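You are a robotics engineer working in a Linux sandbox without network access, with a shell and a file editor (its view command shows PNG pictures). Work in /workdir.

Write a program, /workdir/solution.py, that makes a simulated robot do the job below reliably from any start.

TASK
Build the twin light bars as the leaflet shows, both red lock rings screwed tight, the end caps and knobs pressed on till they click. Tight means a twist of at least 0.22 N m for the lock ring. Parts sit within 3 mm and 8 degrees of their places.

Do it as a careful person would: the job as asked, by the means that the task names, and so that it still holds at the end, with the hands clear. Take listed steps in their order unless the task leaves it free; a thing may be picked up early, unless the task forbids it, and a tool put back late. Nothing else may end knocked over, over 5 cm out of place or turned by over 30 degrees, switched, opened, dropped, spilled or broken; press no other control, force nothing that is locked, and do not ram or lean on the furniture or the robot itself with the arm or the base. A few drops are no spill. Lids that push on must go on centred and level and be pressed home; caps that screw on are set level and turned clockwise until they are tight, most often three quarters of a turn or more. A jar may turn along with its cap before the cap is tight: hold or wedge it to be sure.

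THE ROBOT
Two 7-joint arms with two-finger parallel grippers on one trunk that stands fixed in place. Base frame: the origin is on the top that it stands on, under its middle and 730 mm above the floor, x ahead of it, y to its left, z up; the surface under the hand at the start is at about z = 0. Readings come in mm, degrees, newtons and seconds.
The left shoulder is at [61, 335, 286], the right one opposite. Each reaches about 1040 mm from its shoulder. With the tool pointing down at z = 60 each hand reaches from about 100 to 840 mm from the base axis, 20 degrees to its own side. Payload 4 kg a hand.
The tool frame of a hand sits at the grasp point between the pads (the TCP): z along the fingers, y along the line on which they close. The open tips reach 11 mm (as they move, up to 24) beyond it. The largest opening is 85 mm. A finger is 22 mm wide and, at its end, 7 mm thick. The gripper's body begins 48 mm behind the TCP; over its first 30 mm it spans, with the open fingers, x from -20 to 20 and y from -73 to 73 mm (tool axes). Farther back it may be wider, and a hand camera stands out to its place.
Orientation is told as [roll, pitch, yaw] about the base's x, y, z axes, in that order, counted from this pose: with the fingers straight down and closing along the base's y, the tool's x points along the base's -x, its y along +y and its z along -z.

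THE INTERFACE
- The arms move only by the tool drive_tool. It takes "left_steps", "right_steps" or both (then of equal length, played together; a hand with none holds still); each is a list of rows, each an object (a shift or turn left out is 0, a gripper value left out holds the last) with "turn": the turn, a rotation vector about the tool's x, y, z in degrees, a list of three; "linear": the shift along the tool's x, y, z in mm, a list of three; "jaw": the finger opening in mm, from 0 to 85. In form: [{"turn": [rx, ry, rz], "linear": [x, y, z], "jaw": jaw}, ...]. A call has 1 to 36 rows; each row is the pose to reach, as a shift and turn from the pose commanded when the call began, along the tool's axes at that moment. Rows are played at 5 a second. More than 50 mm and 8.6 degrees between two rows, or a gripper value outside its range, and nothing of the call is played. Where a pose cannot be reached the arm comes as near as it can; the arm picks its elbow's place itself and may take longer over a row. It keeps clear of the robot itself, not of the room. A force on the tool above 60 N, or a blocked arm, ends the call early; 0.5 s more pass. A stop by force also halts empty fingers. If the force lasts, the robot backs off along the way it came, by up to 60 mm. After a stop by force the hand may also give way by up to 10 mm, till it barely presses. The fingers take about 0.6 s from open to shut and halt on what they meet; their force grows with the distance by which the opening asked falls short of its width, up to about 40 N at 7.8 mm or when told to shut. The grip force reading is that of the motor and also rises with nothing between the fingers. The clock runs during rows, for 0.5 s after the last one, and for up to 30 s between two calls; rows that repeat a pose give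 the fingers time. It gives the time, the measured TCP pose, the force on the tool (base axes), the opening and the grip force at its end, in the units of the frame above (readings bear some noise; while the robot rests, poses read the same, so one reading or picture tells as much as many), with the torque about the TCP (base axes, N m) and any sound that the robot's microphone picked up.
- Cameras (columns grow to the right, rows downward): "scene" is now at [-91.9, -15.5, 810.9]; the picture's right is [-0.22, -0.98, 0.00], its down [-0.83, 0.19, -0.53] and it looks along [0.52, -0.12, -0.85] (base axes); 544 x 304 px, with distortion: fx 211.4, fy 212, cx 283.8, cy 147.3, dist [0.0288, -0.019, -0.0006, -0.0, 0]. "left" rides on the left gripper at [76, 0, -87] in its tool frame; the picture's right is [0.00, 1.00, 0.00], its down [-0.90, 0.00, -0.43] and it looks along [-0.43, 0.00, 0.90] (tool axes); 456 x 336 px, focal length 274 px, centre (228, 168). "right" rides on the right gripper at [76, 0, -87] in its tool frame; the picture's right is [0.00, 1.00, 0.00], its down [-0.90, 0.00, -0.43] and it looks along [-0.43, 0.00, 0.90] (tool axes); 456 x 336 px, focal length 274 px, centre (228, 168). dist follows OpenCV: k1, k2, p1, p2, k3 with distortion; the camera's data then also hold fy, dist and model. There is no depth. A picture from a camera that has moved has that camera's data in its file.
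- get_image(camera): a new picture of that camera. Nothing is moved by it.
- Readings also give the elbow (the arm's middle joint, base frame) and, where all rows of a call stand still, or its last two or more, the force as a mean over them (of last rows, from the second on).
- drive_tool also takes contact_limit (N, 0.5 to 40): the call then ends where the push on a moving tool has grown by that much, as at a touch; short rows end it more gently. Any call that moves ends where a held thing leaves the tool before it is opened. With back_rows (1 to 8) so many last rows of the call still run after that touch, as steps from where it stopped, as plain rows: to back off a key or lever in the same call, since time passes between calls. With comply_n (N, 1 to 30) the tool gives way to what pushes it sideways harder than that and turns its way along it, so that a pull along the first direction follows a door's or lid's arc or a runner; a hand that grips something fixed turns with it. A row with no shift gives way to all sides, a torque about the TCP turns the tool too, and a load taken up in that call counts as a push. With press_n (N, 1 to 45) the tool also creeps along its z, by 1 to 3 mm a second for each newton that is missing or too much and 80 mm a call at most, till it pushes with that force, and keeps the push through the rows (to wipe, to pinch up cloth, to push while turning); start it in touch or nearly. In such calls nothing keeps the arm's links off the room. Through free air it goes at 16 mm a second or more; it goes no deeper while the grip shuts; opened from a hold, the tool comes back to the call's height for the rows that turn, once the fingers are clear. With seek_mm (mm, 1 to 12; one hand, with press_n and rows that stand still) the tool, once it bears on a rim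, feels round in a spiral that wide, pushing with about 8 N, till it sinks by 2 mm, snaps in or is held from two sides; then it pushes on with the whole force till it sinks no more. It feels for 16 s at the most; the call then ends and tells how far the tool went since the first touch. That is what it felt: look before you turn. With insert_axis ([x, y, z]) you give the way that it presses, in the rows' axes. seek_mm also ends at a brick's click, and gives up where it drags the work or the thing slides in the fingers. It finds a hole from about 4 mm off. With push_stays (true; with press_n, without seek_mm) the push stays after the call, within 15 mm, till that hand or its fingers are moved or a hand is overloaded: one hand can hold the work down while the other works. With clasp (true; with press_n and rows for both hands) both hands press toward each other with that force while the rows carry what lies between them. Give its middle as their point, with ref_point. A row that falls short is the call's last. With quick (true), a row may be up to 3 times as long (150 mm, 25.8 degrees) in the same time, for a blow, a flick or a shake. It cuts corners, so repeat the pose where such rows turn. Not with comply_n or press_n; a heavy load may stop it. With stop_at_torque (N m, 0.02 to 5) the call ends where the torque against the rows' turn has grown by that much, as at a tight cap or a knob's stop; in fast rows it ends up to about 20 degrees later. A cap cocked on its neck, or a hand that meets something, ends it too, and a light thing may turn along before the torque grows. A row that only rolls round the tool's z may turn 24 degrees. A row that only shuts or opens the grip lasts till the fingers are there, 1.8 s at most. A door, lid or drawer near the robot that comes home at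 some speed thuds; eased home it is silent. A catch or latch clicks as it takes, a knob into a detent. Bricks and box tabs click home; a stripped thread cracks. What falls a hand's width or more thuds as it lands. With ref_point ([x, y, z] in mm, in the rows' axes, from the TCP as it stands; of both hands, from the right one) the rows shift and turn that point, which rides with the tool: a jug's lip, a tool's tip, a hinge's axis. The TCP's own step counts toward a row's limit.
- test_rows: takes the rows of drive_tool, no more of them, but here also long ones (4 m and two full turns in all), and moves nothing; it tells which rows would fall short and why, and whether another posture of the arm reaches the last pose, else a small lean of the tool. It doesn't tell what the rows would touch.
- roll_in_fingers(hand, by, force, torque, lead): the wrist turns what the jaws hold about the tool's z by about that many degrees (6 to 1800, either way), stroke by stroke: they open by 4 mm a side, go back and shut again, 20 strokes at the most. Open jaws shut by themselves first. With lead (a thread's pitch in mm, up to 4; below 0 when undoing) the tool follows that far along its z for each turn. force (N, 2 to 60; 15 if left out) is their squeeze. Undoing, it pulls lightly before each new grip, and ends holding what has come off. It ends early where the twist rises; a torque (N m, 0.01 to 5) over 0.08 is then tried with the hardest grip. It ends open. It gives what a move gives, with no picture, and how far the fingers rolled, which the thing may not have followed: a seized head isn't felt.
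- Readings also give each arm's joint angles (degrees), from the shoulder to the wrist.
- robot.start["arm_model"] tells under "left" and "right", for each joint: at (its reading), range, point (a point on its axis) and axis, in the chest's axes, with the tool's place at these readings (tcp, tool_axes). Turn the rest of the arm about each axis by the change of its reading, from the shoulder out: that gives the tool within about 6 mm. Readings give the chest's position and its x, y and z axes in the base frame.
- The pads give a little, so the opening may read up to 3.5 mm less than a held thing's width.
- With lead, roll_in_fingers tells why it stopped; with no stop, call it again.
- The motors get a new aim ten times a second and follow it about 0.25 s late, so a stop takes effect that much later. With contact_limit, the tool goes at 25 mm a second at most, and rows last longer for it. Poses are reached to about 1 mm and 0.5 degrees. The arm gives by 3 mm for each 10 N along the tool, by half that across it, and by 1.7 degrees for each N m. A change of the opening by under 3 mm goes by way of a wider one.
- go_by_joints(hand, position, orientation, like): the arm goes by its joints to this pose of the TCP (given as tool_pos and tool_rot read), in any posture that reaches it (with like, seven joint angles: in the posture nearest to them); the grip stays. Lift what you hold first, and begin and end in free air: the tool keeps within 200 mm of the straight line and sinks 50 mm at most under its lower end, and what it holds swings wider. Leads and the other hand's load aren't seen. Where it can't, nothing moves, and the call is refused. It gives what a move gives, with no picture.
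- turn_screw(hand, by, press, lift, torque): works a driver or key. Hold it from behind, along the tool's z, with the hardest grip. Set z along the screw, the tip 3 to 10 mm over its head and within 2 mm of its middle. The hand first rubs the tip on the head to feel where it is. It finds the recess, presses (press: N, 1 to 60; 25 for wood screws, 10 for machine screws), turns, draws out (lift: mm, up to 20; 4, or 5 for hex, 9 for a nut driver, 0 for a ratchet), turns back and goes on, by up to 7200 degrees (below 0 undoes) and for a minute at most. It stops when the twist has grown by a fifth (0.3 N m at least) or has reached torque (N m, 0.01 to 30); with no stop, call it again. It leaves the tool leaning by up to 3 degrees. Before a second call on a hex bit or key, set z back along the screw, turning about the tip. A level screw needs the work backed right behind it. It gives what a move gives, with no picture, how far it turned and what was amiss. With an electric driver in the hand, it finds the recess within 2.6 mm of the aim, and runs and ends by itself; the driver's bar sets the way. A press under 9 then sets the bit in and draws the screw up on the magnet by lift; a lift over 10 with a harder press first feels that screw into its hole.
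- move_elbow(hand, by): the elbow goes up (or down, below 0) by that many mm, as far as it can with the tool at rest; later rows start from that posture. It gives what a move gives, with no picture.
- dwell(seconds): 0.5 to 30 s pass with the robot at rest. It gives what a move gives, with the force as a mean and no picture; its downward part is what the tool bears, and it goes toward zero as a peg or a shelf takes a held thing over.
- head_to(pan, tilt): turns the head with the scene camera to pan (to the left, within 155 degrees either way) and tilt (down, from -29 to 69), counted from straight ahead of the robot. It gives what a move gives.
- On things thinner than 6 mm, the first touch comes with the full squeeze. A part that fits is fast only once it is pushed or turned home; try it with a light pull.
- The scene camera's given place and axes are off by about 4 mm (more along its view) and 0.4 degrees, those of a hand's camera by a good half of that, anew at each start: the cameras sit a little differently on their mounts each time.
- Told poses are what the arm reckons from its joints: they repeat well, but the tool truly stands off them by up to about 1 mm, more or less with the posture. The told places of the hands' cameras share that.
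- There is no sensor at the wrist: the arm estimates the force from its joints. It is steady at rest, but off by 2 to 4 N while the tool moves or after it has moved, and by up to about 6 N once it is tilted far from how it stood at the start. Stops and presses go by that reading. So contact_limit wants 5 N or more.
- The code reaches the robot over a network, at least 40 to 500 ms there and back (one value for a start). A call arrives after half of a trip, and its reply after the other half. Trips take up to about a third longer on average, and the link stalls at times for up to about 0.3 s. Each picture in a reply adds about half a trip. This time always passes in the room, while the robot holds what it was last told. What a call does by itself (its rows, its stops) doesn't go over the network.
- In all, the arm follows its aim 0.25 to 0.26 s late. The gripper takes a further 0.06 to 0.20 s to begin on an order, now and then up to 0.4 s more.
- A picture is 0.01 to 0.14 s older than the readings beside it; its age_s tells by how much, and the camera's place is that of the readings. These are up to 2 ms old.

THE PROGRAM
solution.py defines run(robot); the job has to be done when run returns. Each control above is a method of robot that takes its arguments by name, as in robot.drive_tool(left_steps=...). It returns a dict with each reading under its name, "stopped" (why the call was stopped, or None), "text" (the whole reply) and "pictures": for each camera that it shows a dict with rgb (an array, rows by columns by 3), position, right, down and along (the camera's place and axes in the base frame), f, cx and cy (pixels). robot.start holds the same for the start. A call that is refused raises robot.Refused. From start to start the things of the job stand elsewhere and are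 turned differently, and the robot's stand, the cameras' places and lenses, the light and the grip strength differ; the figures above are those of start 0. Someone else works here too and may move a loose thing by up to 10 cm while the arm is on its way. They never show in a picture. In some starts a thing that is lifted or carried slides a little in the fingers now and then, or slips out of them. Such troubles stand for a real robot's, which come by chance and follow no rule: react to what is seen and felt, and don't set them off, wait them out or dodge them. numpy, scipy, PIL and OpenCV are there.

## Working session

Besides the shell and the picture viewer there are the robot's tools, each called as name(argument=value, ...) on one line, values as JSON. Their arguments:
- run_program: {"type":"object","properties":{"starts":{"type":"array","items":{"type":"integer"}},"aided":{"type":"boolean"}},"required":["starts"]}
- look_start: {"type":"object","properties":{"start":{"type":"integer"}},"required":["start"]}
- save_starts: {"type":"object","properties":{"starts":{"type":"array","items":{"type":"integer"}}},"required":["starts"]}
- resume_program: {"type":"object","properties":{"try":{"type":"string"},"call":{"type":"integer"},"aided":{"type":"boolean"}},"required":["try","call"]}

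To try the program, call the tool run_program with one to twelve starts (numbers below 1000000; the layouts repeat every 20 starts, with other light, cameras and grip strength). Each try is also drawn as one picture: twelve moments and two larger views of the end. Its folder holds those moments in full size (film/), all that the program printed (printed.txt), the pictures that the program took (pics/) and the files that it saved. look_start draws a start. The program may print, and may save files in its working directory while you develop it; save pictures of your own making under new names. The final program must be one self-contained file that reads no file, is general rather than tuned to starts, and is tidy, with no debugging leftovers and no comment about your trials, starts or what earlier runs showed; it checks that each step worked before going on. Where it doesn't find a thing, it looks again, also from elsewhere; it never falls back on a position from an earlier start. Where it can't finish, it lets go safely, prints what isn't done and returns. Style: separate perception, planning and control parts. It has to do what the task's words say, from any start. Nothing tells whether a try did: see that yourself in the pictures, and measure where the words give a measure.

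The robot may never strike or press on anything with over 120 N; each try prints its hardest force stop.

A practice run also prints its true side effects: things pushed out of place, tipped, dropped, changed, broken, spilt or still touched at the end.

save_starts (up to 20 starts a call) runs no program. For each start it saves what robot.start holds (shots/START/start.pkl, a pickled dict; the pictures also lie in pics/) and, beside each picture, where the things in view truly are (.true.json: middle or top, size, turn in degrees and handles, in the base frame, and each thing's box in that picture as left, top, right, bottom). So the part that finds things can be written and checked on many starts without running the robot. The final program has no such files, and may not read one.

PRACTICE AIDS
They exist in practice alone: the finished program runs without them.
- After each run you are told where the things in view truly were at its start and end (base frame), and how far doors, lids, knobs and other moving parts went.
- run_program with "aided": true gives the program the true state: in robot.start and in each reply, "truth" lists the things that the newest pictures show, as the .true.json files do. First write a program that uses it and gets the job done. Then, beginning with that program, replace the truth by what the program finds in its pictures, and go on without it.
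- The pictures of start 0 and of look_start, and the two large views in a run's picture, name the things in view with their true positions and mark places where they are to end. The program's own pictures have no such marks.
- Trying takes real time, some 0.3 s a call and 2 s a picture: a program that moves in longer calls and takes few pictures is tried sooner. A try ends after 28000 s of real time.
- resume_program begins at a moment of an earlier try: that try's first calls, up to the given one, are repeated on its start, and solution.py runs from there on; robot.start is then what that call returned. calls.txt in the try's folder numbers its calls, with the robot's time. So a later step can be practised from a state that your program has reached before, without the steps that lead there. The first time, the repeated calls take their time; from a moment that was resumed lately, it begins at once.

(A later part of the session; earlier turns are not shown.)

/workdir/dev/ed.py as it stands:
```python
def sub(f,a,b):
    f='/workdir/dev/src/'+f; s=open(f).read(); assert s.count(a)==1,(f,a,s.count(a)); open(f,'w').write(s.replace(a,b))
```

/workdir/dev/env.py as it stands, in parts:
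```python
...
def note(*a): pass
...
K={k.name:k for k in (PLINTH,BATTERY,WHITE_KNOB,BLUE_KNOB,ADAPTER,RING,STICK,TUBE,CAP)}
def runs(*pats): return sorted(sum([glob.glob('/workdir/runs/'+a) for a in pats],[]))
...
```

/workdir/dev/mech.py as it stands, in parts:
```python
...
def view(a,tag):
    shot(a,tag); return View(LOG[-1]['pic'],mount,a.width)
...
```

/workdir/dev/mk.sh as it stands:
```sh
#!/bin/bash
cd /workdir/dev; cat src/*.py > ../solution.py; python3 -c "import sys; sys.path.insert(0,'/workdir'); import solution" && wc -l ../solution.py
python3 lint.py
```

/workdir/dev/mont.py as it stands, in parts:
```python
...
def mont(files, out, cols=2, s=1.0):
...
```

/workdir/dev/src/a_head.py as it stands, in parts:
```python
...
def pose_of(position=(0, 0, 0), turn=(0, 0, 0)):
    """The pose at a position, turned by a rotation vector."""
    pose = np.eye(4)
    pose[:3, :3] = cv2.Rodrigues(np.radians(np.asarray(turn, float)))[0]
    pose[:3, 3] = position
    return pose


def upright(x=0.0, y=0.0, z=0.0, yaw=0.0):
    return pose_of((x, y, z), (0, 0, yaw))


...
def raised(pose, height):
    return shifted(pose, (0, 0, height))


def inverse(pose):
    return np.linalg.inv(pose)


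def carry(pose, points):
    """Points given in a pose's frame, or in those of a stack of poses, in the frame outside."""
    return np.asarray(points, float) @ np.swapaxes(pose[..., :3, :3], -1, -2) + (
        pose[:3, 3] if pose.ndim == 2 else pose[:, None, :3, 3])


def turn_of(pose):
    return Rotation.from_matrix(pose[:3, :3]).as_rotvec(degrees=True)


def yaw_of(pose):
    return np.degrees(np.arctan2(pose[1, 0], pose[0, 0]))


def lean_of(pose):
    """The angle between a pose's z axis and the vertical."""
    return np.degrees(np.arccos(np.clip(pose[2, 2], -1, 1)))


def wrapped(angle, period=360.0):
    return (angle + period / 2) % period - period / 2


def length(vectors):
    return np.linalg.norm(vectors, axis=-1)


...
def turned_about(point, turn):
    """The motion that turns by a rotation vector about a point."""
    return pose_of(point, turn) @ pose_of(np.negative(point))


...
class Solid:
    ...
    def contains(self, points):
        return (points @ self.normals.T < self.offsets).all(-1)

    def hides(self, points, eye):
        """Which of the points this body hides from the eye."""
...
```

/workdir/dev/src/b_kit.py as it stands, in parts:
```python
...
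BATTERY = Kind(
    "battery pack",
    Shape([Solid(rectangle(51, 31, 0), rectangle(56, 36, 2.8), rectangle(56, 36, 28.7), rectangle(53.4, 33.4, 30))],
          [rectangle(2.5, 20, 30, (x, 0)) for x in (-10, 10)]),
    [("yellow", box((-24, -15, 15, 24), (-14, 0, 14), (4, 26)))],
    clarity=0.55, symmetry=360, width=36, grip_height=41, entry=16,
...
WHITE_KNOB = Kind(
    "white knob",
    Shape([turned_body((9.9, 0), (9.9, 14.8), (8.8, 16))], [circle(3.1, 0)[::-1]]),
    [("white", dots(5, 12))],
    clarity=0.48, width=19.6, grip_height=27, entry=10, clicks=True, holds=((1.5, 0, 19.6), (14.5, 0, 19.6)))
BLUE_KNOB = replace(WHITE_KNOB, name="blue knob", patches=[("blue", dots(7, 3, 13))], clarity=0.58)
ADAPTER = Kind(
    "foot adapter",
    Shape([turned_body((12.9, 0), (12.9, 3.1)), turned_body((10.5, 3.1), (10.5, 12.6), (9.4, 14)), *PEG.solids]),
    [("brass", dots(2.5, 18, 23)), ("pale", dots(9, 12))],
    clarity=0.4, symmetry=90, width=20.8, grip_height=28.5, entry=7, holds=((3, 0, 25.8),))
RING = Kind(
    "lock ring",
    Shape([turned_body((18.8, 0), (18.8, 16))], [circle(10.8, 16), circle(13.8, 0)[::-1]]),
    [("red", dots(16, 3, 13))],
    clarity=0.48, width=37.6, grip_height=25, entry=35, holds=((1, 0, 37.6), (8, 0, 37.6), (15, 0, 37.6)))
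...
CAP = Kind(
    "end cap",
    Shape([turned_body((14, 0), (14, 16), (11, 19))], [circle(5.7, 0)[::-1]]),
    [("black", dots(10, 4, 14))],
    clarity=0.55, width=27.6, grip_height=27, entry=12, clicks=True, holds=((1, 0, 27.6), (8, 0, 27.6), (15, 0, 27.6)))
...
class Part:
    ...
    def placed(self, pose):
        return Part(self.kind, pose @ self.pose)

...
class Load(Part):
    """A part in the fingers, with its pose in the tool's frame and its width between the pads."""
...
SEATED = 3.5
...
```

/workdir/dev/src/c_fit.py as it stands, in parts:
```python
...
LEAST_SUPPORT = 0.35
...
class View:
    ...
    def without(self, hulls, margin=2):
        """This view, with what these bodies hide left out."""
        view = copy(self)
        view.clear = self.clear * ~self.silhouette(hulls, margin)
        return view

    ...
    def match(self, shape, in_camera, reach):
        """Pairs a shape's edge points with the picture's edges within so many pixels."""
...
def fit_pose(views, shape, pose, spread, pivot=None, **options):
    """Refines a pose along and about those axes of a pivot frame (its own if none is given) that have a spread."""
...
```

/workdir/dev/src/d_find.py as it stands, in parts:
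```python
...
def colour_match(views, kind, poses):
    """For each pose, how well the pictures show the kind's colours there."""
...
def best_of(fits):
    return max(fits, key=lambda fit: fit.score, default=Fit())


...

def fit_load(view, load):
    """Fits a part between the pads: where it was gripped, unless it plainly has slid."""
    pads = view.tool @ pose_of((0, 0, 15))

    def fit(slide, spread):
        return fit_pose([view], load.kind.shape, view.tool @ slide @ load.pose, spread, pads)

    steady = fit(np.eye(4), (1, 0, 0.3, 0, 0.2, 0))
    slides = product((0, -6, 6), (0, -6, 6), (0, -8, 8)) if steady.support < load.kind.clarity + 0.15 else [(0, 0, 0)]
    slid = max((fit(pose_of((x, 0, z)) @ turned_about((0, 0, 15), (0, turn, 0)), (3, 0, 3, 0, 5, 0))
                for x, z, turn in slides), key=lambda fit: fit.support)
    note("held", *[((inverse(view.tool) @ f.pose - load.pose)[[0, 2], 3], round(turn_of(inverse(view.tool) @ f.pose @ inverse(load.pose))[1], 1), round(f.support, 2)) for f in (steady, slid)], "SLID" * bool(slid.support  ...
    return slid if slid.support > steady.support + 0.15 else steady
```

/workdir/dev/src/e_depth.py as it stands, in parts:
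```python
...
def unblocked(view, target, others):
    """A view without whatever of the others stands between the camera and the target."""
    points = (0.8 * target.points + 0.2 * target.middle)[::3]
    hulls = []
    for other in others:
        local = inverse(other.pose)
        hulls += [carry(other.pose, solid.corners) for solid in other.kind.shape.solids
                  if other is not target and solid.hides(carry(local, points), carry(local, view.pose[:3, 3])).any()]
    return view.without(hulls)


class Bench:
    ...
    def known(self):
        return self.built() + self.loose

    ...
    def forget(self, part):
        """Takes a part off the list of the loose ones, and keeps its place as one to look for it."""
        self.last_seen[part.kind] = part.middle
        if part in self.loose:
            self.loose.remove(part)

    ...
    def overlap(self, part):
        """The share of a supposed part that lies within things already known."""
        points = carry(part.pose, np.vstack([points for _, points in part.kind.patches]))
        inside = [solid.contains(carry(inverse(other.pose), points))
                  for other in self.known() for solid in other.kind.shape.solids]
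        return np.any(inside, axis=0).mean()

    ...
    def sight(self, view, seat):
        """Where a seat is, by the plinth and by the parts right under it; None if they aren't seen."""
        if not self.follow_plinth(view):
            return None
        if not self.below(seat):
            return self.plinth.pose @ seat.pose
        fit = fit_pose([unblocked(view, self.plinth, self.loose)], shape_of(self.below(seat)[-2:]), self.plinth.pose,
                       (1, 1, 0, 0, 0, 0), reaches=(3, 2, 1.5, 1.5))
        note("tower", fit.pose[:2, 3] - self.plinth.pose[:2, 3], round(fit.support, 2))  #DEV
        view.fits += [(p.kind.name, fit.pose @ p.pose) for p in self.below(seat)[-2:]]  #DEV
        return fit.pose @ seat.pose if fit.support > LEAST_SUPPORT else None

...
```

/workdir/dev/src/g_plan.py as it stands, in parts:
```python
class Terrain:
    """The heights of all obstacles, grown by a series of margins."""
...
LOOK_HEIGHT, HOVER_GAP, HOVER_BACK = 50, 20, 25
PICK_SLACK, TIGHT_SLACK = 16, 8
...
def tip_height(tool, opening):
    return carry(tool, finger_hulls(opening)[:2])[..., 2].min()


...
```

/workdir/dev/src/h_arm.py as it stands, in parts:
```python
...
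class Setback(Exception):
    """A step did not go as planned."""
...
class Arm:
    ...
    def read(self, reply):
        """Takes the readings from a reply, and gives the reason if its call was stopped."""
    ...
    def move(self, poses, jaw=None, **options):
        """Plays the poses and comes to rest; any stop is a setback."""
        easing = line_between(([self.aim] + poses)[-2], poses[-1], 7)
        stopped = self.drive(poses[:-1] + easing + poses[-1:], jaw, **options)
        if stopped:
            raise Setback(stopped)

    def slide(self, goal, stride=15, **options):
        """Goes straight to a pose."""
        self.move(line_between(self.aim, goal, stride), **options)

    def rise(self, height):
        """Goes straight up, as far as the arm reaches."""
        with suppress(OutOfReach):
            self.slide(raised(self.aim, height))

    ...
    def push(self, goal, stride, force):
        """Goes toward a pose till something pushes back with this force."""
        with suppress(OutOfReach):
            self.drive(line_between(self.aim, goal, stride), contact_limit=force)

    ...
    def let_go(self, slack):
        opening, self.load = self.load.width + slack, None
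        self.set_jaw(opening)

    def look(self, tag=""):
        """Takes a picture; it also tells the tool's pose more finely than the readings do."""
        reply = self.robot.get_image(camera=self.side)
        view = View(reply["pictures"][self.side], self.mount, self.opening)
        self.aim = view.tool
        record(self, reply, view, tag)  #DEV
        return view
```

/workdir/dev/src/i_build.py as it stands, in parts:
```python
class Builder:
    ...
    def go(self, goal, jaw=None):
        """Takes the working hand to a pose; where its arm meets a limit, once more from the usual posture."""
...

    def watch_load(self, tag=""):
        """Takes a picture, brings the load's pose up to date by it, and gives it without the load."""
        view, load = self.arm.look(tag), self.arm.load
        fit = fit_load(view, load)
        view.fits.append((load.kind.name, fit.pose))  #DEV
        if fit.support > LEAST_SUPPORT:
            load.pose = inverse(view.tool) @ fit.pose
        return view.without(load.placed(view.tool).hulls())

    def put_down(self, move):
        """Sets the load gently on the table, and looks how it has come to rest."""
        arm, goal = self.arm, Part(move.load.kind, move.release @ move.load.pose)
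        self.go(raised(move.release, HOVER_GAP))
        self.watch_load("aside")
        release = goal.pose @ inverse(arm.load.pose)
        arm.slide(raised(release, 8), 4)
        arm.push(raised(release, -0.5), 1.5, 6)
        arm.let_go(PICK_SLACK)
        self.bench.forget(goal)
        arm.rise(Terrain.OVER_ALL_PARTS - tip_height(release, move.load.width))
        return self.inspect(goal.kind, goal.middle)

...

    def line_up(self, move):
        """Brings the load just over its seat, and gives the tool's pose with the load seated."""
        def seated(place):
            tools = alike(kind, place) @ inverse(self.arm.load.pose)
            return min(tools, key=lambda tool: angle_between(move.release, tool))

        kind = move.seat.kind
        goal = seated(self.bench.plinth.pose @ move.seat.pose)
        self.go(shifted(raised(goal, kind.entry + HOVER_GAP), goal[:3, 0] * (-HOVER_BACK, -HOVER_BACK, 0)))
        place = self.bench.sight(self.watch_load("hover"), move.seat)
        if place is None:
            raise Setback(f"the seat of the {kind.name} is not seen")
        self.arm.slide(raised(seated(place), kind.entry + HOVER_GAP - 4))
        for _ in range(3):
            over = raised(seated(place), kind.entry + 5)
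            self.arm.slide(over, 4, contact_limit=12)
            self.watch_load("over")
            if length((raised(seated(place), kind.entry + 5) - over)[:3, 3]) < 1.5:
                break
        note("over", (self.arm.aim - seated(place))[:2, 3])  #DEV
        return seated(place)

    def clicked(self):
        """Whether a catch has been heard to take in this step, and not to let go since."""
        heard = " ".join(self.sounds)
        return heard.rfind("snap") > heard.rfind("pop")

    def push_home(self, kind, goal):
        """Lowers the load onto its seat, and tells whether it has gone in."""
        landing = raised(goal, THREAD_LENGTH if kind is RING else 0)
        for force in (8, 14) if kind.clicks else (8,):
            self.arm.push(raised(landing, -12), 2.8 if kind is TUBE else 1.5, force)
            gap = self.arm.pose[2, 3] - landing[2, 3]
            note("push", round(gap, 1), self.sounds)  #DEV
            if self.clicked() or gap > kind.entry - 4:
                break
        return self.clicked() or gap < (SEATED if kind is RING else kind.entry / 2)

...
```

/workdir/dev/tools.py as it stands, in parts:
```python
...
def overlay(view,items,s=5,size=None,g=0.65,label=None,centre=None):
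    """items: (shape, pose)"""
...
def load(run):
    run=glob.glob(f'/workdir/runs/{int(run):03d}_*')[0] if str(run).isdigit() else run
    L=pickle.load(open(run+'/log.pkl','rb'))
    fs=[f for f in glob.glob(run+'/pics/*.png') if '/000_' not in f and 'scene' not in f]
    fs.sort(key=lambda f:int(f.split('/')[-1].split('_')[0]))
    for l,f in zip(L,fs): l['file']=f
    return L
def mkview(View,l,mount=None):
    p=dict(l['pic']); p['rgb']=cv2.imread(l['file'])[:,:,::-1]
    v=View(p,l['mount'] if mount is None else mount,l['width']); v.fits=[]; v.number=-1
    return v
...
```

```bash
cd /workdir/dev; cat > /tmp/v.py <<'E'
exec(open('/workdir/dev/env.py').read())
ims=[]
for r,i,j,k in (('022_start13',254,255,CAP),('022_start3',227,228,CAP),('022_start15',436,437,CAP),('022_start5',118,120,BLUE_KNOB),('022_start12',116,118,WHITE_KNOB),('022_start1',98,99,ADAPTER)):
    L=load(runs(r)[0]); a=mkview(View,L[i]); v=mkview(View,L[j]); print(L[i]['tag'],L[j]['tag'])
    held=inverse(a.tool)@L[i]['fits'][0][1]; held[1,3]=0
    ims.append(overlay(v,[(k.shape,v.tool@held)],4,(110,110)))
mont(ims,'/tmp/a.png',3)
E
python3 /tmp/v.py 2>&1 || PYTHONPATH=/workdir/dev python3 /tmp/v.py
```

```text
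Traceback (most recent call last):
  File "/tmp/v.py", line 1, in <module>
    exec(open('/workdir/dev/env.py').read())
    ~~~~^^^^^^^^^^^^^^^^^^^^^^^^^^^^^^^^^^^^
  File "<string>", line 1, in <module>
ModuleNotFoundError: No module named 'tools'Traceback (most recent call last):
  File "/tmp/v.py", line 1, in <module>
    exec(open('/workdir/dev/env.py').read())
    ~~~~^^^^^^^^^^^^^^^^^^^^^^^^^^^^^^^^^^^^
  File "<string>", line 1, in <module>
  File "/workdir/dev/tools.py", line 2, in <module>
    from mont import mont
  File "/workdir/dev/mont.py", line 1, in <module>
    import sys, cv2, numpy as np
ModuleNotFoundError: No module named 'cv2'
```

View /tmp/a.png

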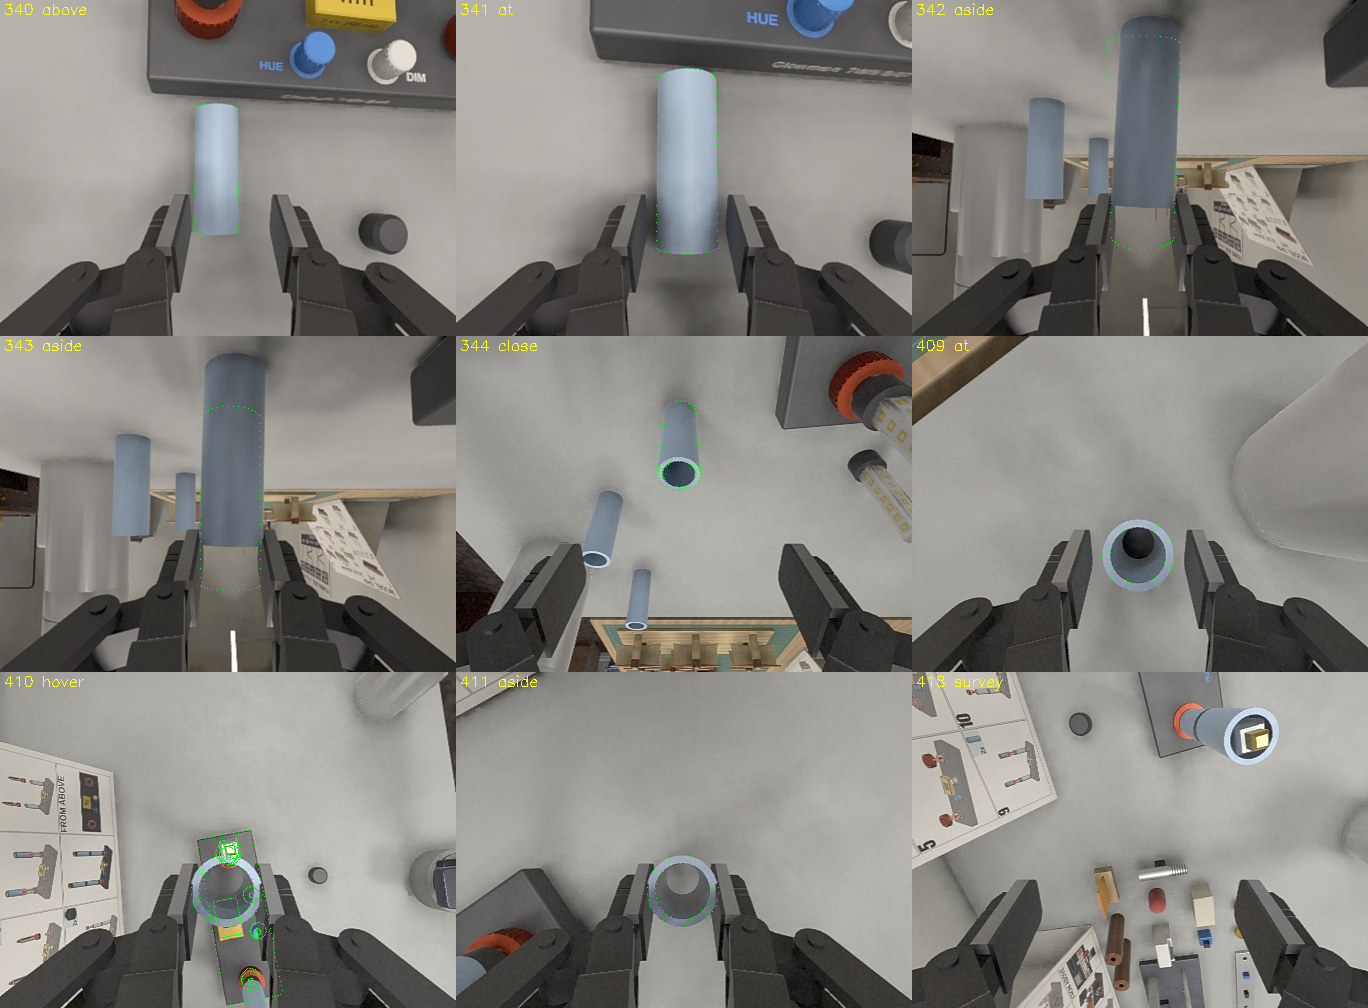

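```bash
cd /workdir/dev; cp /tmp/v.py t19.py; python3 t19.py
```

```text
at hover
at hover
at hover
at over
at over
at hover
```

View /tmp/a.png

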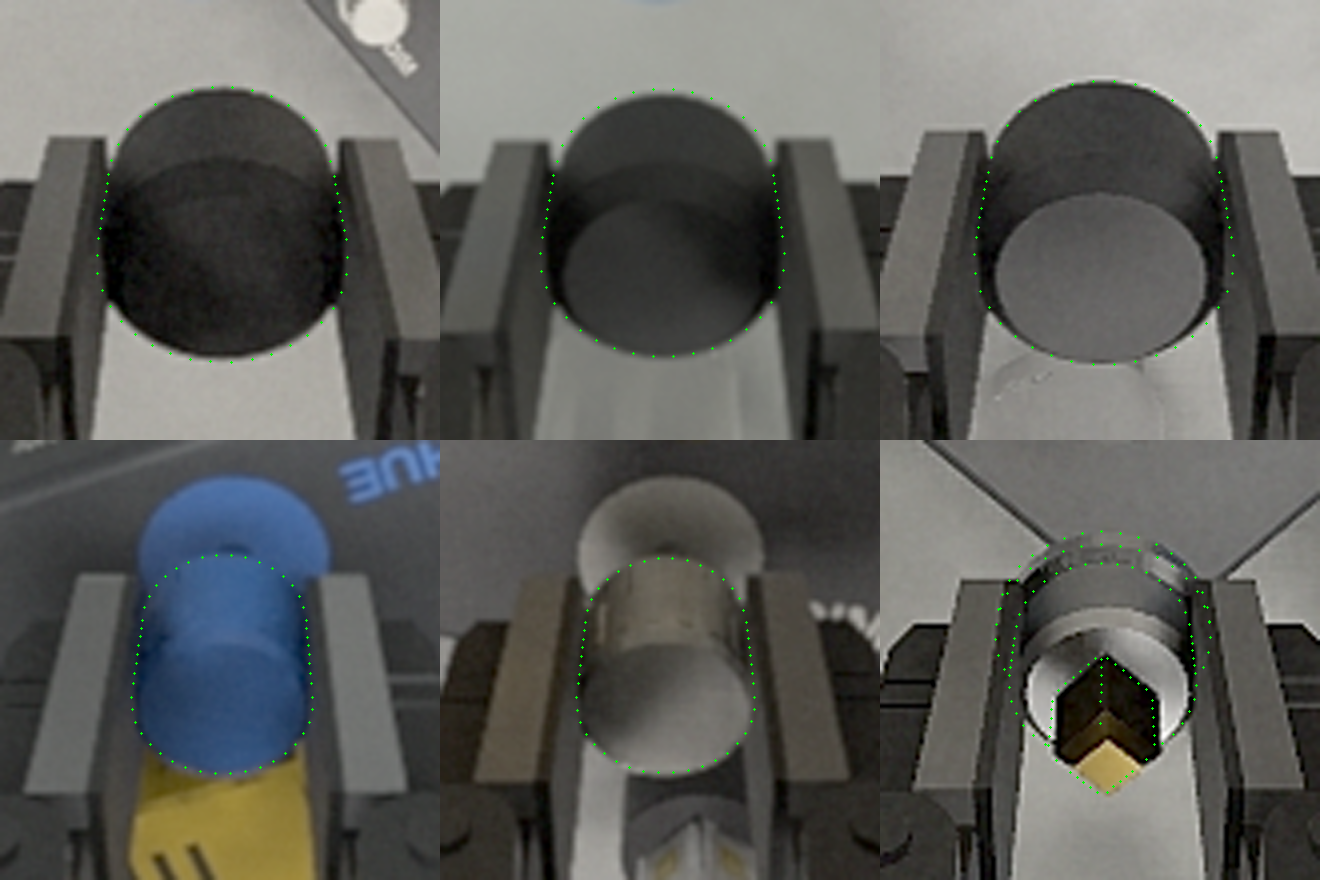

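```bash
cd /workdir/dev; cat ed.py; python3 - <<'E'
from ed import sub
s=open('src/d_find.py').read()
i=s.index('def fit_load')
s=s[:i]+'''def fit_load(view, load):
    """Fits a part between the pads: where it was gripped, unless it plainly has slid."""
    pads = view.tool @ pose_of((0, 0, 15))

    def fit(pose, spread):
        found = fit_pose([view], load.kind.shape, pose, spread, pads)
        return replace(found, colour=colour_match([view], load.kind, [found.pose])[0])

    steady = fit(view.tool @ load.pose, (1, 0, 0.3, 0, 0.2, 0))
    note("held", (inverse(view.tool) @ steady.pose - load.pose)[[0, 2], 3], round(steady.support, 2), round(steady.colour, 2))  #DEV
    if steady.support > 0.5:
        return steady
    shifts = range(-24, 25, 4)
    slides = np.array([pose_of((x, 0, z), (0, turn, 0)) for x, z, turn in product(shifts, shifts, range(-15, 16, 5))])
    poses = pads @ slides @ inverse(pads) @ view.tool @ load.pose
    rough = [view.match(load.kind.shape, inverse(view.pose) @ pose, 3)[3].sum() * np.sqrt(colour) if colour > 0.2 else 0
             for pose, colour in zip(poses, colour_match([view], load.kind, poses))]
    slid = best_of(fit(pose, (3, 0, 3, 0, 5, 0)) for pose in poses[np.argsort(rough)[-30:]])
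    note("slide", (inverse(view.tool) @ slid.pose - load.pose)[[0, 2], 3], round(turn_of(inverse(view.tool) @ slid.pose @ inverse(load.pose))[1], 1), round(slid.support, 2), round(slid.colour, 2), "SLID" * bool(0.6 * slid.support > steady.support))  #DEV
    return slid if 0.6 * slid.support > steady.support else steady
'''
open('src/d_find.py','w').write(s)
E
cat > t20.py <<'E'
exec(open('env.py').read())
import collections
rng=np.random.default_rng(int(sys.argv[2]) if len(sys.argv)>2 else 0)
R=collections.defaultdict(list)
for r in runs(*sys.argv[1].split(',')):
    L=load(r)
    for i,l in enumerate(L):
        if l['tag']=='hover' and L[i-1]['tag']=='at':
            k=K[l['fits'][0][0]]; a=mkview(View,L[i-1]); v=mkview(View,l)
            held=inverse(a.tool)@L[i-1]['fits'][0][1]; held[1,3]=0
            if k.symmetry and k is not ADAPTER: held=held@upright(yaw=wrapped(yaw_of(held),90))
            f=fit_pose([v],k.shape,v.tool@held,(1,0,.3,0,.2,0),v.tool@pose_of((0,0,15)))
            if f.support<0.36: continue
            true=f.pose
            ang=rng.uniform(0,2*np.pi); d=rng.choice([rng.uniform(2,7),rng.uniform(7,20)],p=[.7,.3]); t=rng.uniform(-8,8)
            sl=pose_of((d*np.cos(ang),0,d*np.sin(ang)))@turned_about((0,0,15),(0,t,0))
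            t0=time.process_time(); g=fit_load(v,Load(k,sl@inverse(v.tool)@true,k.width)); dt=time.process_time()-t0
            e=(inverse(true)@g.pose); e0=inverse(true)@v.tool@sl@inverse(v.tool)@true
            R[k.name].append((length(e[:2,3]),lean_of(e),g.support,g.colour,f.support,dt,length(e0[:2,3]),lean_of(e0)))
for k,v in R.items():
    v=np.array(v); bad=(v[:,0]>1.5)|(v[:,1]>4)
    print(k,len(v),'bad',bad.sum(),'median',np.median(v,0)[:6],'min score',(v[:,2]*v[:,3]**.5).min().round(2))
    for x in v[bad]: print('     ',x)
E
python3 t20.py 020_start9,022_start3,022_start12
```

```text
def sub(f,a,b):
    f='/workdir/dev/src/'+f; s=open(f).read(); assert s.count(a)==1,(f,a,s.count(a)); open(f,'w').write(s.replace(a,b))
battery pack 3 bad 0 median [0.28 0.08 0.88 0.73 0.86 0.52] min score 0.59
white knob 3 bad 3 median [30.44 12.5   0.57  0.88  0.78  0.39] min score 0.16
      [3.42 6.96 0.33 0.23 0.81 0.39 5.76 6.96]
      [30.44 12.5   0.57  0.88  0.7   0.41  8.09  7.7 ]
      [32.15 15.62  0.7   0.95  0.78  0.37  8.31  3.97]
blue knob 3 bad 3 median [2.51 3.67 0.69 0.5  0.98 0.02] min score 0.32
      [1.59 3.67 0.84 0.5  0.98 0.02 1.57 3.68]
      [31.01 14.84  0.69  0.93  0.85  0.34 20.04  5.16]
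      [2.51 3.42 0.56 0.33 0.98 0.02 2.8  3.43]
foot adapter 6 bad 5 median [2.76 8.77 0.51 0.59 0.63 0.4 ] min score 0.24
      [2.63 8.71 0.61 0.6  0.71 0.4  2.57 1.24]
      [ 4.13 15.78  0.53  0.58  0.62  0.41 18.19  3.74]
      [2.84 8.82 0.55 0.65 0.56 0.37 3.2  3.71]
      [2.69 1.24 0.42 0.68 0.62 0.48 2.27 1.25]
      [24.69 14.8   0.32  0.57  0.64  0.3   3.37  7.71]
lock ring 6 bad 2 median [0.43 0.84 0.8  0.88 0.81 0.57] min score 0.47
      [1.05 4.09 0.57 0.95 0.84 0.02 0.9  4.13]
      [1.55 1.03 0.51 0.87 0.76 0.02 1.44 1.24]
light stick 12 bad 2 median [0.37 0.61 0.66 0.74 0.65 0.54] min score 0.3
      [6.62 3.1  0.4  0.57 0.59 0.51 6.98 3.22]
      [3.03 3.3  0.44 0.7  0.73 0.59 4.36 3.39]
diffuser tube 12 bad 2 median [0.34 0.18 0.78 0.85 0.76 0.57] min score 0.57
      [14.72 10.22  0.91  0.81  0.8   0.54 11.41  0.  ]
      [17.01 11.8   0.83  0.94  0.75  0.53 12.95  7.05]
end cap 6 bad 4 median [1.07 4.15 0.97 0.43 0.81 0.25] min score 0.18
      [ 0.61 17.57  0.9   0.42  0.8   0.25  0.4   1.36]
      [7.84 4.42 0.53 0.12 0.89 0.02 8.83 4.41]
      [1.54 3.88 0.99 0.46 0.67 0.31 3.09 5.36]
      [ 1.7   7.56  0.97  0.43  0.75  0.32 14.68  0.23]
```

```bash
cd /workdir/dev; cat > /tmp/st2.py <<'E'
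import re,glob,collections,numpy as np
n=0
for f in sorted(glob.glob('/workdir/runs/01[5-9]*/notes.txt')+glob.glob('/workdir/runs/02*/notes.txt')):
    seq=[];step=None
    def flush():
        global n
        if seq: n+=1
        if len(seq)>1 or seq and abs(seq[0])>2: print(f.split('/')[3],at,step,seq)
    for l in open(f):
        m=re.match(r'\s*(\d+) (plan|STEP) (\w+ \w+)',l)
        if m: flush(); seq=[]; step=m.group(3); at=m.group(1)
        m=re.match(r'\s*(\d+) push (\S+)',l)
        if m:
            try: seq.append(float(m.group(2)))
            except: pass
    flush()
print(n)
E
python3 /tmp/st2.py
```

```text
021_start0 302 lock ring [3.1]
021_start0 308 light stick [20.6, 20.8, 1.2]
021_start0 317 light stick [3.4]
021_start17 117 blue knob [6.8, 7.3, 6.9, 6.8, 6.9, 7.0]
021_start6 86 foot adapter [5.2, 5.2, 5.3, -0.6]
022_start12 114 white knob [2.2]
022_start13 133 lock ring [5.3, 1.9]
022_start15 202 blue knob [5.4, 5.3, 5.5, 5.2, -10.1, -10.1]
022_start5 116 blue knob [12.8, 0.8]
221
```

```bash
cd /workdir/runs; p(){ echo "== $1"; awk -v a=$2 -v b=$3 '$1>=a && $1<=b' $1/notes.txt | cut -c1-150; }; p 021_start6 86 98; p 021_start0 302 308; p 021_start0 318 323; p 022_start13 133 143
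```

```text
== 021_start6
    86 locate foot adapter [ 441.9 -249.3    0. ] [-0.5  0.5] 13 0.72
    86 plan foot adapter to seat right 1.9 20.8 [ 441.9 -249.3   28.5] [ 0. -0.  0.] 166 [ 281.7 -128.8   68.5] [ 0. -0.  0.] -169 ends at lean 0
    87 locate foot adapter [ 441.8 -249.3    0. ] [-0.1  0.1] 0 0.7
    88 locate foot adapter [ 442.1 -249.4    0. ] [ 0.3 -0.1] 0 0.58
    88 grip [ 0.5 -0.3  0.5] 20.7 [ -6.9  40.6 -26.6 116.6  35.   30.6 -59. ]
    89 held [-0.   0.1] -0.0 0.6 [-0.6  0.9] 0.2 0.62 
    89 plinth [0.4 0.1] -78.81 0.82
    90 held [-0.2  0. ] -0.0 0.48 [-1.   2.1] 2.6 0.52 
    90 over [0.7 0.5]
    90 push 5.2 []
    91 held [0.  0.1] 0.0 0.49 [-0.4  0.8] 0.5 0.5 
    91 plinth [-0.3  0.1] -78.81 0.83
    92 held [-0.  0.] -0.0 0.5 [-0.6  1.8] 2.5 0.52 
    92 over [-0.5 -0.5]
    92 push 5.2 []
    93 held [-0.  0.] 0.0 0.49 [-0.4  1.1] 1.5 0.5 
    93 plinth [0.2 0.1] -78.85 0.81
    94 held [-0.  0.] -0.0 0.5 [-0.6  1.9] 2.7 0.51 
    94 over [-0.7 -0.1]
    94 push 5.3 []
    95 held [-0.  0.] -0.0 0.47 [-0.3  0.8] 1.2 0.48 
    95 plinth [-0.1 -0.1] -78.84 0.83
    96 held [-0.  0.] -0.0 0.49 [-0.6  1.7] 2.3 0.5 
    96 over [-0.3  0.1]
    96 push -0.6 []
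    97 seated [-0.  -0.1 -0.6] 0.88 0.69
    97 STEP lock ring 417.9
    97 plan lock ring to seat right 2.0 37.6 [112.6 191.2  25. ] [ 0. -0.  0.] -130 [244.8  57.7  56.2] [ 0. -0.  0.] -119 ends at lean 0
    98 locate lock ring [111.6 192.4   0. ] [-1.   1.2] 0 0.81
== 021_start0
    302 seated [ 0.4 -0.4  1.8] 0.81 0.61
    302 STEP lock ring 1719.4
    302 plan lock ring to seat right 1.3 37.6 [ 395.  -222.8   25. ] [ 0. -0.  0.] -140 [ 317.6 -143.3   56.2] [ 0. -0.  0.] -140 ends at lean 0
    303 locate lock ring [ 395.1 -223.1    0. ] [ 0.  -0.3] 0 0.66
    304 locate lock ring [ 395.  -223.2    0. ] [-0.1 -0.1] 0 0.67
    304 grip [ 0.1 -0.1 -0.2] 37.4 [ 21.4  35.3   5.5 124.4  -9.   20.7  31.6]
    305 held [-0.1 -0. ] -0.1 0.81 [-0.5  0.4] -1.2 0.84 
    305 plinth [-0.3  0.8] -89.33 0.71
    305 tower [ 0.1 -0.1] 0.62
    306 held [-0.1  0.1] -0.1 0.82 [-0.4  0.4] -0.8 0.83 
    306 over [-0.2  0.5]
    306 push 3.1 []
    307 plinth [-0.  -0.1] -89.38 0.5
    307 tower [-1.2 -1.5] 0.34
    307 roll 950.0 [ 0.5 -0.1  1.1]
    307 reply the twist at the wrist rose to the torque asked for [] [ 2.3 -1.   0.7]
    307 roll 143.0 [0.6 0.1 0. ]
    308 seated [-0.3 -0.6  0.9] 0.79 0.6
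    308 STEP light stick 1846.8
    308 plan light stick to seat right 1.9 15.2 [414.8 -78.2  95. ] [ 0. -0.  0.] -161 [315.5  47.4 149. ] [ 0. -0.  0.] -89 ends at lean 0
    308 test right hand would fall short: row 16, 17, 18 (row 16: joint 6, 7 at its end (1 is at the shoulder); short by 11.0 mm and 94.0 degrees; ano
    308 plan light stick to seat left 2.0 15.2 [414.8 -78.2  95. ] [ 0. -0.  0.] -161 [315.5  47.4 149. ] [ 0. -0.  0.] 91 ends at lean 0
== 021_start0
    318 locate light stick [ 317.7 -236.8    0. ] [1.4 1.1] 8 0.61
    319 locate light stick [ 317.9 -236.8    0. ] [0.2 0. ] 0 0.62
    319 grip [ 0.2 -0.  -0.1] 15.0 [ 43.3  67.  -62.3  60.3  56.   79.7  12. ]
    320 held [1.1 0.1] 0.0 0.55 [0.2 2.1] -0.6 0.68 
    320 plinth [0.8 0.5] -89.41 0.69
    320 tower [ 0.2 -0.4] 0.63
    321 held [ 0.  -0.1] 0.1 0.6 [0.  0.9] 1.0 0.63 
    321 over [ 0.2 -0. ]
    321 push 3.4 []
    322 seated [ 0.3 -0.   0.4] 0.63 0.73
    322 STEP diffuser tube 1925.1
    322 plan diffuser tube to seat left 1.8 27.6 [380.7 193.4  75. ] [ 0. -0.  0.] 160 [316.9  48.6 145. ] [ 0. -0.  0.] 131 ends at lean 0
    323 locate diffuser tube [380.3 193.2   0. ] [-0.4 -0.2] 0 0.69
== 022_start13
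    133 seated lock ring [-0.1 -0.7  1.1] 0.79 0.7
    133 STEP lock ring 754.6
    133 plan lock ring to seat right 6.8 37.6 [176.6 319.2  26.6] [ 1.7  9.8 -0. ] 170 [ 420.4 -121.5   57.8] [-9.5 -3.2  0. ] -72 ends at lean 0
    133 test right hand would fall short: row 22, 23, 24, 25 (row 22: joint 6, 7 at its end (1 is at the shoulder); short by 10.0 mm and 62.0 degrees;
    133 plan lock ring to seat right 7.0 37.6 [175.9 317.7  26.6] [ 6.4  7.7 -0. ] 140 [ 419.  -122.4   57.8] [-6.6 -7.5  0. ] -42 ends at lean 0
    133 test right hand would fall short: row 23, 24, 25, 26, 27 (row 23: joint 6, 7 at its end (1 is at the shoulder); short by 6.0 mm and 60.0 degre
    133 plan lock ring to seat right 8.5 37.6 [176.5 320.8  26.6] [-3.4  9.4  0. ] -160 [ 418.3 -123.9   57.8] [-2.  -9.8  0. ] -12 ends at lean 0
    133 test right hand would fall short: row 21, 22, 23, 24 (row 21: the arm would meet the robot's body; short by 11.0 mm and 82.0 degrees; another 
    133 plan lock ring to seat right 9.4 37.6 [176.6 314.3  27.4] [17.3 10.  -0. ] -60 [ 417.5 -119.6   58.6] [-15.7 -12.4   0. ] 128 ends at lean 0
    133 test right hand would fall short: row 10, 11, 12, 13, 14, 15, 16 (row 10: joint 7 at its end (1 is at the shoulder); short by 13.0 mm and 118.
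    133 plan lock ring to seat left 11.5 37.6 [182.5 318.1  27.5] [ 5.2 29.5 -0. ] 170 [ 412.9 -121.2   58.7] [-11.  -27.9   0. ] -22 ends at lean 0
    134 locate lock ring [174.5 319.2   0. ] [ 1.1 -0.5] 0 0.81 0.68
    135 locate lock ring [174.9 319.2   0. ] [ 0.4 -0. ] 0 0.81 0.73
    135 grip [0.1 0.2 0.3] 36.7 [-19.2  47.5 -37.5 137.3  37.4  41.6 -42.2]
    136 held [-0.4  0.5] 0.1 0.76 [-1.7  2.2] -0.3 0.88 
    136 plinth [-0.2 -0.2] -91.48 0.65
    136 tower [-0.1 -0. ] 0.67
    137 held [-0.3  0.1] -0.2 0.77 [-1.3  1.3] -1.0 0.84 
    137 over [0.4 0.6]
    137 push 5.3 []
    138 held [-0.8 -0.1] 0.1 0.48 [-0.6  1.2] 2.8 0.85 SLID
    138 plinth [-0.1 -0.3] -91.57 0.62
    138 tower [-0.2 -0. ] 0.68
    139 held [-0.1 -0.1] -0.2 0.75 [-0.2 -0. ] -0.6 0.78 
    139 over [0.3 0.3]
    139 push 1.9 []
    140 plinth [1.1 0.2] -91.31 0.81
    140 seated lock ring [ 0.2 -0.9  6.7] 0.72 0.7
    140 roll 900.0 [-0.6  0.5 -0.5]
    140 reply the twist at the wrist rose to the torque asked for [] [ 0.  -0.7  0.8]
    140 roll 183.0 [-0.5  1.  -1.4]
    141 seated lock ring [ 0.1 -0.9  1. ] 0.76 0.66
    141 STEP light stick 926.0
    141 plan light stick to seat left 2.3 15.2 [353.3 253.3  95. ] [ 0. -0.  0.] -170 [427.   65.1 149. ] [ 0. -0.  0.] 179 ends at lean 0
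    142 locate light stick [353.5 253.7   0. ] [0.2 0.4] 5 0.7 0.68
    143 locate light stick [353.5 253.6   0. ] [ 0.  -0.1] 0 0.77 0.71
    143 grip [ 0.8 -0.9  0.2] 15.1 [ 19.   21.1   6.2 129.9  -5.2  29.6 -23.9]
```

```bash
cd /workdir/dev; python3 - <<'E'
from ed import sub
s=open('src/d_find.py').read()
i=s.index('def fit_load')
s=s[:i]+'''def follow_load(view, load):
    """Refines the pose of a part between the pads, and tells whether it still sits as it was gripped."""
    pads = view.tool @ pose_of((0, 0, 15))
    fit = fit_pose([view], load.kind.shape, view.tool @ load.pose, (1, 0, 0.3, 0, 0.2, 0), pads)
    note("held", (inverse(view.tool) @ fit.pose - load.pose)[[0, 2], 3], round(fit.support, 2))  #DEV
    view.fits.append((load.kind.name, fit.pose))  #DEV
    if fit.support < 0.75 * load.kind.clarity:
        return False
    load.pose = inverse(view.tool) @ fit.pose
    return True
'''
open('src/d_find.py','w').write(s)

sub('e_depth.py','''    points = (0.8 * target.points + 0.2 * target.middle)[::3]
    hulls = []
    for other in others:
        local = inverse(other.pose)
        hulls += [carry(other.pose, solid.corners) for solid in other.kind.shape.solids
                  if other is not target and solid.hides(carry(local, points), carry(local, view.pose[:3, 3])).any()]
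    return view.without(hulls)''','''    core = (0.8 * target.points + 0.2 * target.middle)[::3]
    hulls = []
    for other in others:
        points, eye = (carry(inverse(other.pose), place) for place in (core, view.pose[:3, 3]))
        hulls += [carry(other.pose, solid.corners) for solid in other.kind.shape.solids
                  if other is not target and solid.hides(points, eye).any() and not solid.contains(points).any()]
    return view.without(hulls)''')
sub('e_depth.py','''        """The share of a supposed part that lies within things already known."""
        points = carry(part.pose, np.vstack([points for _, points in part.kind.patches]))
''','''        """The share of a supposed part that lies within things already known; the battery may lie in its well."""
        if part.kind is BATTERY:
            return 0
        points = carry(part.pose, np.vstack([points for _, points in part.kind.patches]))
''')
sub('e_depth.py','''        """Where a seat is, by the plinth and by the parts right under it; None if they aren't seen."""''',
'''        """Where a seat is, by the plinth and by the parts right under it; None if the plinth isn't seen."""''')
sub('e_depth.py','''        return fit.pose @ seat.pose if fit.support > LEAST_SUPPORT else None''',
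'''        return (fit if fit.support > LEAST_SUPPORT else self.plinth).pose @ seat.pose''')

sub('i_build.py','''    def watch_load(self, tag=""):
        """Takes a picture, brings the load's pose up to date by it, and gives it without the load."""
        view, load = self.arm.look(tag), self.arm.load
        fit = fit_load(view, load)
        view.fits.append((load.kind.name, fit.pose))  #DEV
        if fit.support > LEAST_SUPPORT:
            load.pose = inverse(view.tool) @ fit.pose
        return view.without(load.placed(view.tool).hulls())

''','')
sub('i_build.py','''        self.go(raised(move.release, HOVER_GAP))
        self.watch_load("aside")
        release = goal.pose @ inverse(arm.load.pose)
        arm.slide(raised(release, 8), 4)
        arm.push(raised(release, -0.5), 1.5, 6)
        arm.let_go(PICK_SLACK)
        self.bench.forget(goal)
        arm.rise(Terrain.OVER_ALL_PARTS - tip_height(release, move.load.width))
''','''        self.go(raised(move.release, 2 * HOVER_GAP))
        doubt = 0.5 if follow_load(arm.look("aside"), arm.load) else 1.5 * HOVER_GAP
        release = goal.pose @ inverse(arm.load.pose)
        arm.slide(raised(release, doubt + 8), 6)
        arm.push(raised(release, -doubt), 1.5, 6)
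        arm.let_go(PICK_SLACK)
        self.bench.forget(goal)
        arm.rise(Terrain.OVER_ALL_PARTS - tip_height(arm.aim, move.load.width))
''')
sub('i_build.py','''        place = self.bench.sight(self.watch_load("hover"), move.seat)
        if place is None:
            raise Setback(f"the seat of the {kind.name} is not seen")
        self.arm.slide(raised(seated(place), kind.entry + HOVER_GAP - 4))
        for _ in range(3):
            over = raised(seated(place), kind.entry + 5)
            self.arm.slide(over, 4, contact_limit=12)
            self.watch_load("over")
            if length((raised(seated(place), kind.entry + 5) - over)[:3, 3]) < 1.5:
                break
        note("over", (self.arm.aim - seated(place))[:2, 3])  #DEV
        return seated(place)
''','''        view = self.watch_load("hover")
        place = self.bench.sight(view.without(self.arm.load.placed(view.tool).hulls()), move.seat)
        if place is None:
            raise Setback(f"the seat of the {kind.name} is not seen")
        self.arm.slide(raised(seated(place), kind.entry + HOVER_GAP - 4))
        self.arm.slide(raised(seated(place), kind.entry + 5), 4, contact_limit=12)
        self.watch_load("over")
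        note("over", (self.arm.aim - seated(place))[:2, 3])  #DEV
        return seated(place)
''')
sub('i_build.py','''    def line_up(self, move):''','''    def watch_load(self, tag=""):
        """A picture with the load in it; it is a setback if the load has slid."""
        view = self.arm.look(tag)
        if not follow_load(view, self.arm.load):
            raise Setback(f"the {self.arm.load.kind.name} has slid in the fingers")
        return view

    def line_up(self, move):''')
sub('i_build.py','''        return self.clicked() or gap < (SEATED if kind is RING else kind.entry / 2)''',
'''        return self.clicked() or -8 < gap < (SEATED if kind is RING else kind.entry / 2)''')
E
cat t16.py; ./mk.sh
```

```text
# replay identify on logged close views
exec(open('env.py').read())
import re
out=[]
def note(*a):
    if a[0] in('identify','marks'): out.append(' '.join(str(np.round(x,2) if isinstance(x,(float,np.floating)) else np.round(x) if isinstance(x,np.ndarray) else x) for x in a[1+(a[0]=='identify'):]))
for s in sys.argv[1:]:
    b,V=mkbench(s); L=load(runs(s)[0]); step=-1; stock=list(b.loose)
    for line in open(runs(s)[0]+'/notes.txt'):
        if ' STEP ' in line: step+=1
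        m=re.match(r'\s*(\d+) inspect (.*) \[(.*)\] \w+ (\d)',line)
        if m:
            i,kind,spot,n=int(m[1]),K[m[2]],np.array(m[3].split(),float),int(m[4])
            b.fitted=SEATS[:step]; done={x.kind for x in SEATS[:step+1]}
            b.loose=[p for p in stock if p.kind not in done]
            if not b.ceiling(kind)[tuple(cells_of(spot))]>spot[2]: continue
            out.clear(); t=time.time(); ok=b.identify([mkview(View,l) for l in L[i+1:i+1+n]],kind,spot)
            print(s,i,kind.name,np.round(spot),ok,round(time.time()-t),'s:',' | '.join(out)[-150:])
1907 ../solution.py
unused: ['plan', 'time']
long: [327, 573, 1130, 1313, 1315, 1320, 1504, 1905, 1907]
```

```bash
cd /workdir/dev; timeout 550 python3 t16.py 022_start14 | head -24
```

```text
022_start14 68 battery pack [328.  35.  36.] True 1 s: 78.0 -0.0 | [328.  34.  38.] lean 25 0.8 0.81 overlap 0 0.72
022_start14 87 battery pack [330.  40.  26.] True 1 s: 77.5 -0.0 | [328.  34.  37.] lean 26 0.79 0.84 overlap 0 0.73
022_start14 107 battery pack [330.  38.  36.] True 1 s: 78.0 -0.0 | [328.  34.  37.] lean 26 0.8 0.79 overlap 0 0.71
022_start14 126 battery pack [328.  35.  36.] True 1 s: 76.5 -0.0 | [328.  34.  37.] lean 25 0.78 0.83 overlap 0 0.71
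022_start14 146 battery pack [330.  40.  26.] True 1 s: 75.7 -0.0 | [328.  34.  37.] lean 26 0.77 0.83 overlap 0 0.7
022_start14 166 battery pack [330.  38.  36.] True 1 s: 78.2 -0.0 | [328.  34.  37.] lean 25 0.79 0.76 overlap 0 0.69
022_start14 185 battery pack [328.  35.  36.] True 1 s: 79.9 -0.0 | [328.  34.  37.] lean 26 0.81 0.84 overlap 0 0.74
022_start14 205 battery pack [330.  38.  36.] True 1 s: 77.3 -0.0 | [328.  34.  37.] lean 25 0.78 0.8 overlap 0 0.7
022_start14 225 battery pack [330.  38.  36.] True 1 s: 79.3 -0.0 | [328.  34.  37.] lean 26 0.8 0.82 overlap 0 0.72
022_start14 244 battery pack [328.  35.  26.] True 1 s: 75.7 -0.0 | [328.  34.  37.] lean 26 0.81 0.84 overlap 0 0.74
022_start14 263 battery pack [330.  38.  36.] True 1 s: 81.8 -0.0 | [328.  34.  37.] lean 26 0.79 0.8 overlap 0 0.71
022_start14 282 battery pack [330.  38.  36.] True 1 s: 77.7 -0.0 | [328.  34.  37.] lean 26 0.79 0.81 overlap 0 0.71
022_start14 302 battery pack [328.  35.  36.] True 1 s: 76.9 -0.0 | [328.  34.  37.] lean 25 0.8 0.8 overlap 0 0.71
022_start14 322 battery pack [330.  40.  36.] True 1 s: 79.2 -0.0 | [328.  34.  37.] lean 26 0.79 0.81 overlap 0 0.71
022_start14 341 battery pack [330.  38.  48.] True 1 s: 79.7 -0.0 | [328.  34.  37.] lean 25 0.79 0.84 overlap 0 0.72
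022_start14 360 battery pack [328.  35.  36.] True 1 s: 76.7 -0.0 | [328.  34.  37.] lean 25 0.79 0.75 overlap 0 0.69
022_start14 379 battery pack [330.  40.  26.] True 1 s: 77.4 -0.0 | [328.  34.  37.] lean 26 0.78 0.84 overlap 0 0.71
022_start14 399 battery pack [330.  38.  48.] True 1 s: 79.2 -0.0 | [328.  34.  37.] lean 25 0.8 0.8 overlap 0 0.71
022_start14 419 battery pack [328.  35.  36.] True 1 s: 77.7 -0.0 | [328.  34.  37.] lean 25 0.8 0.82 overlap 0 0.72
```

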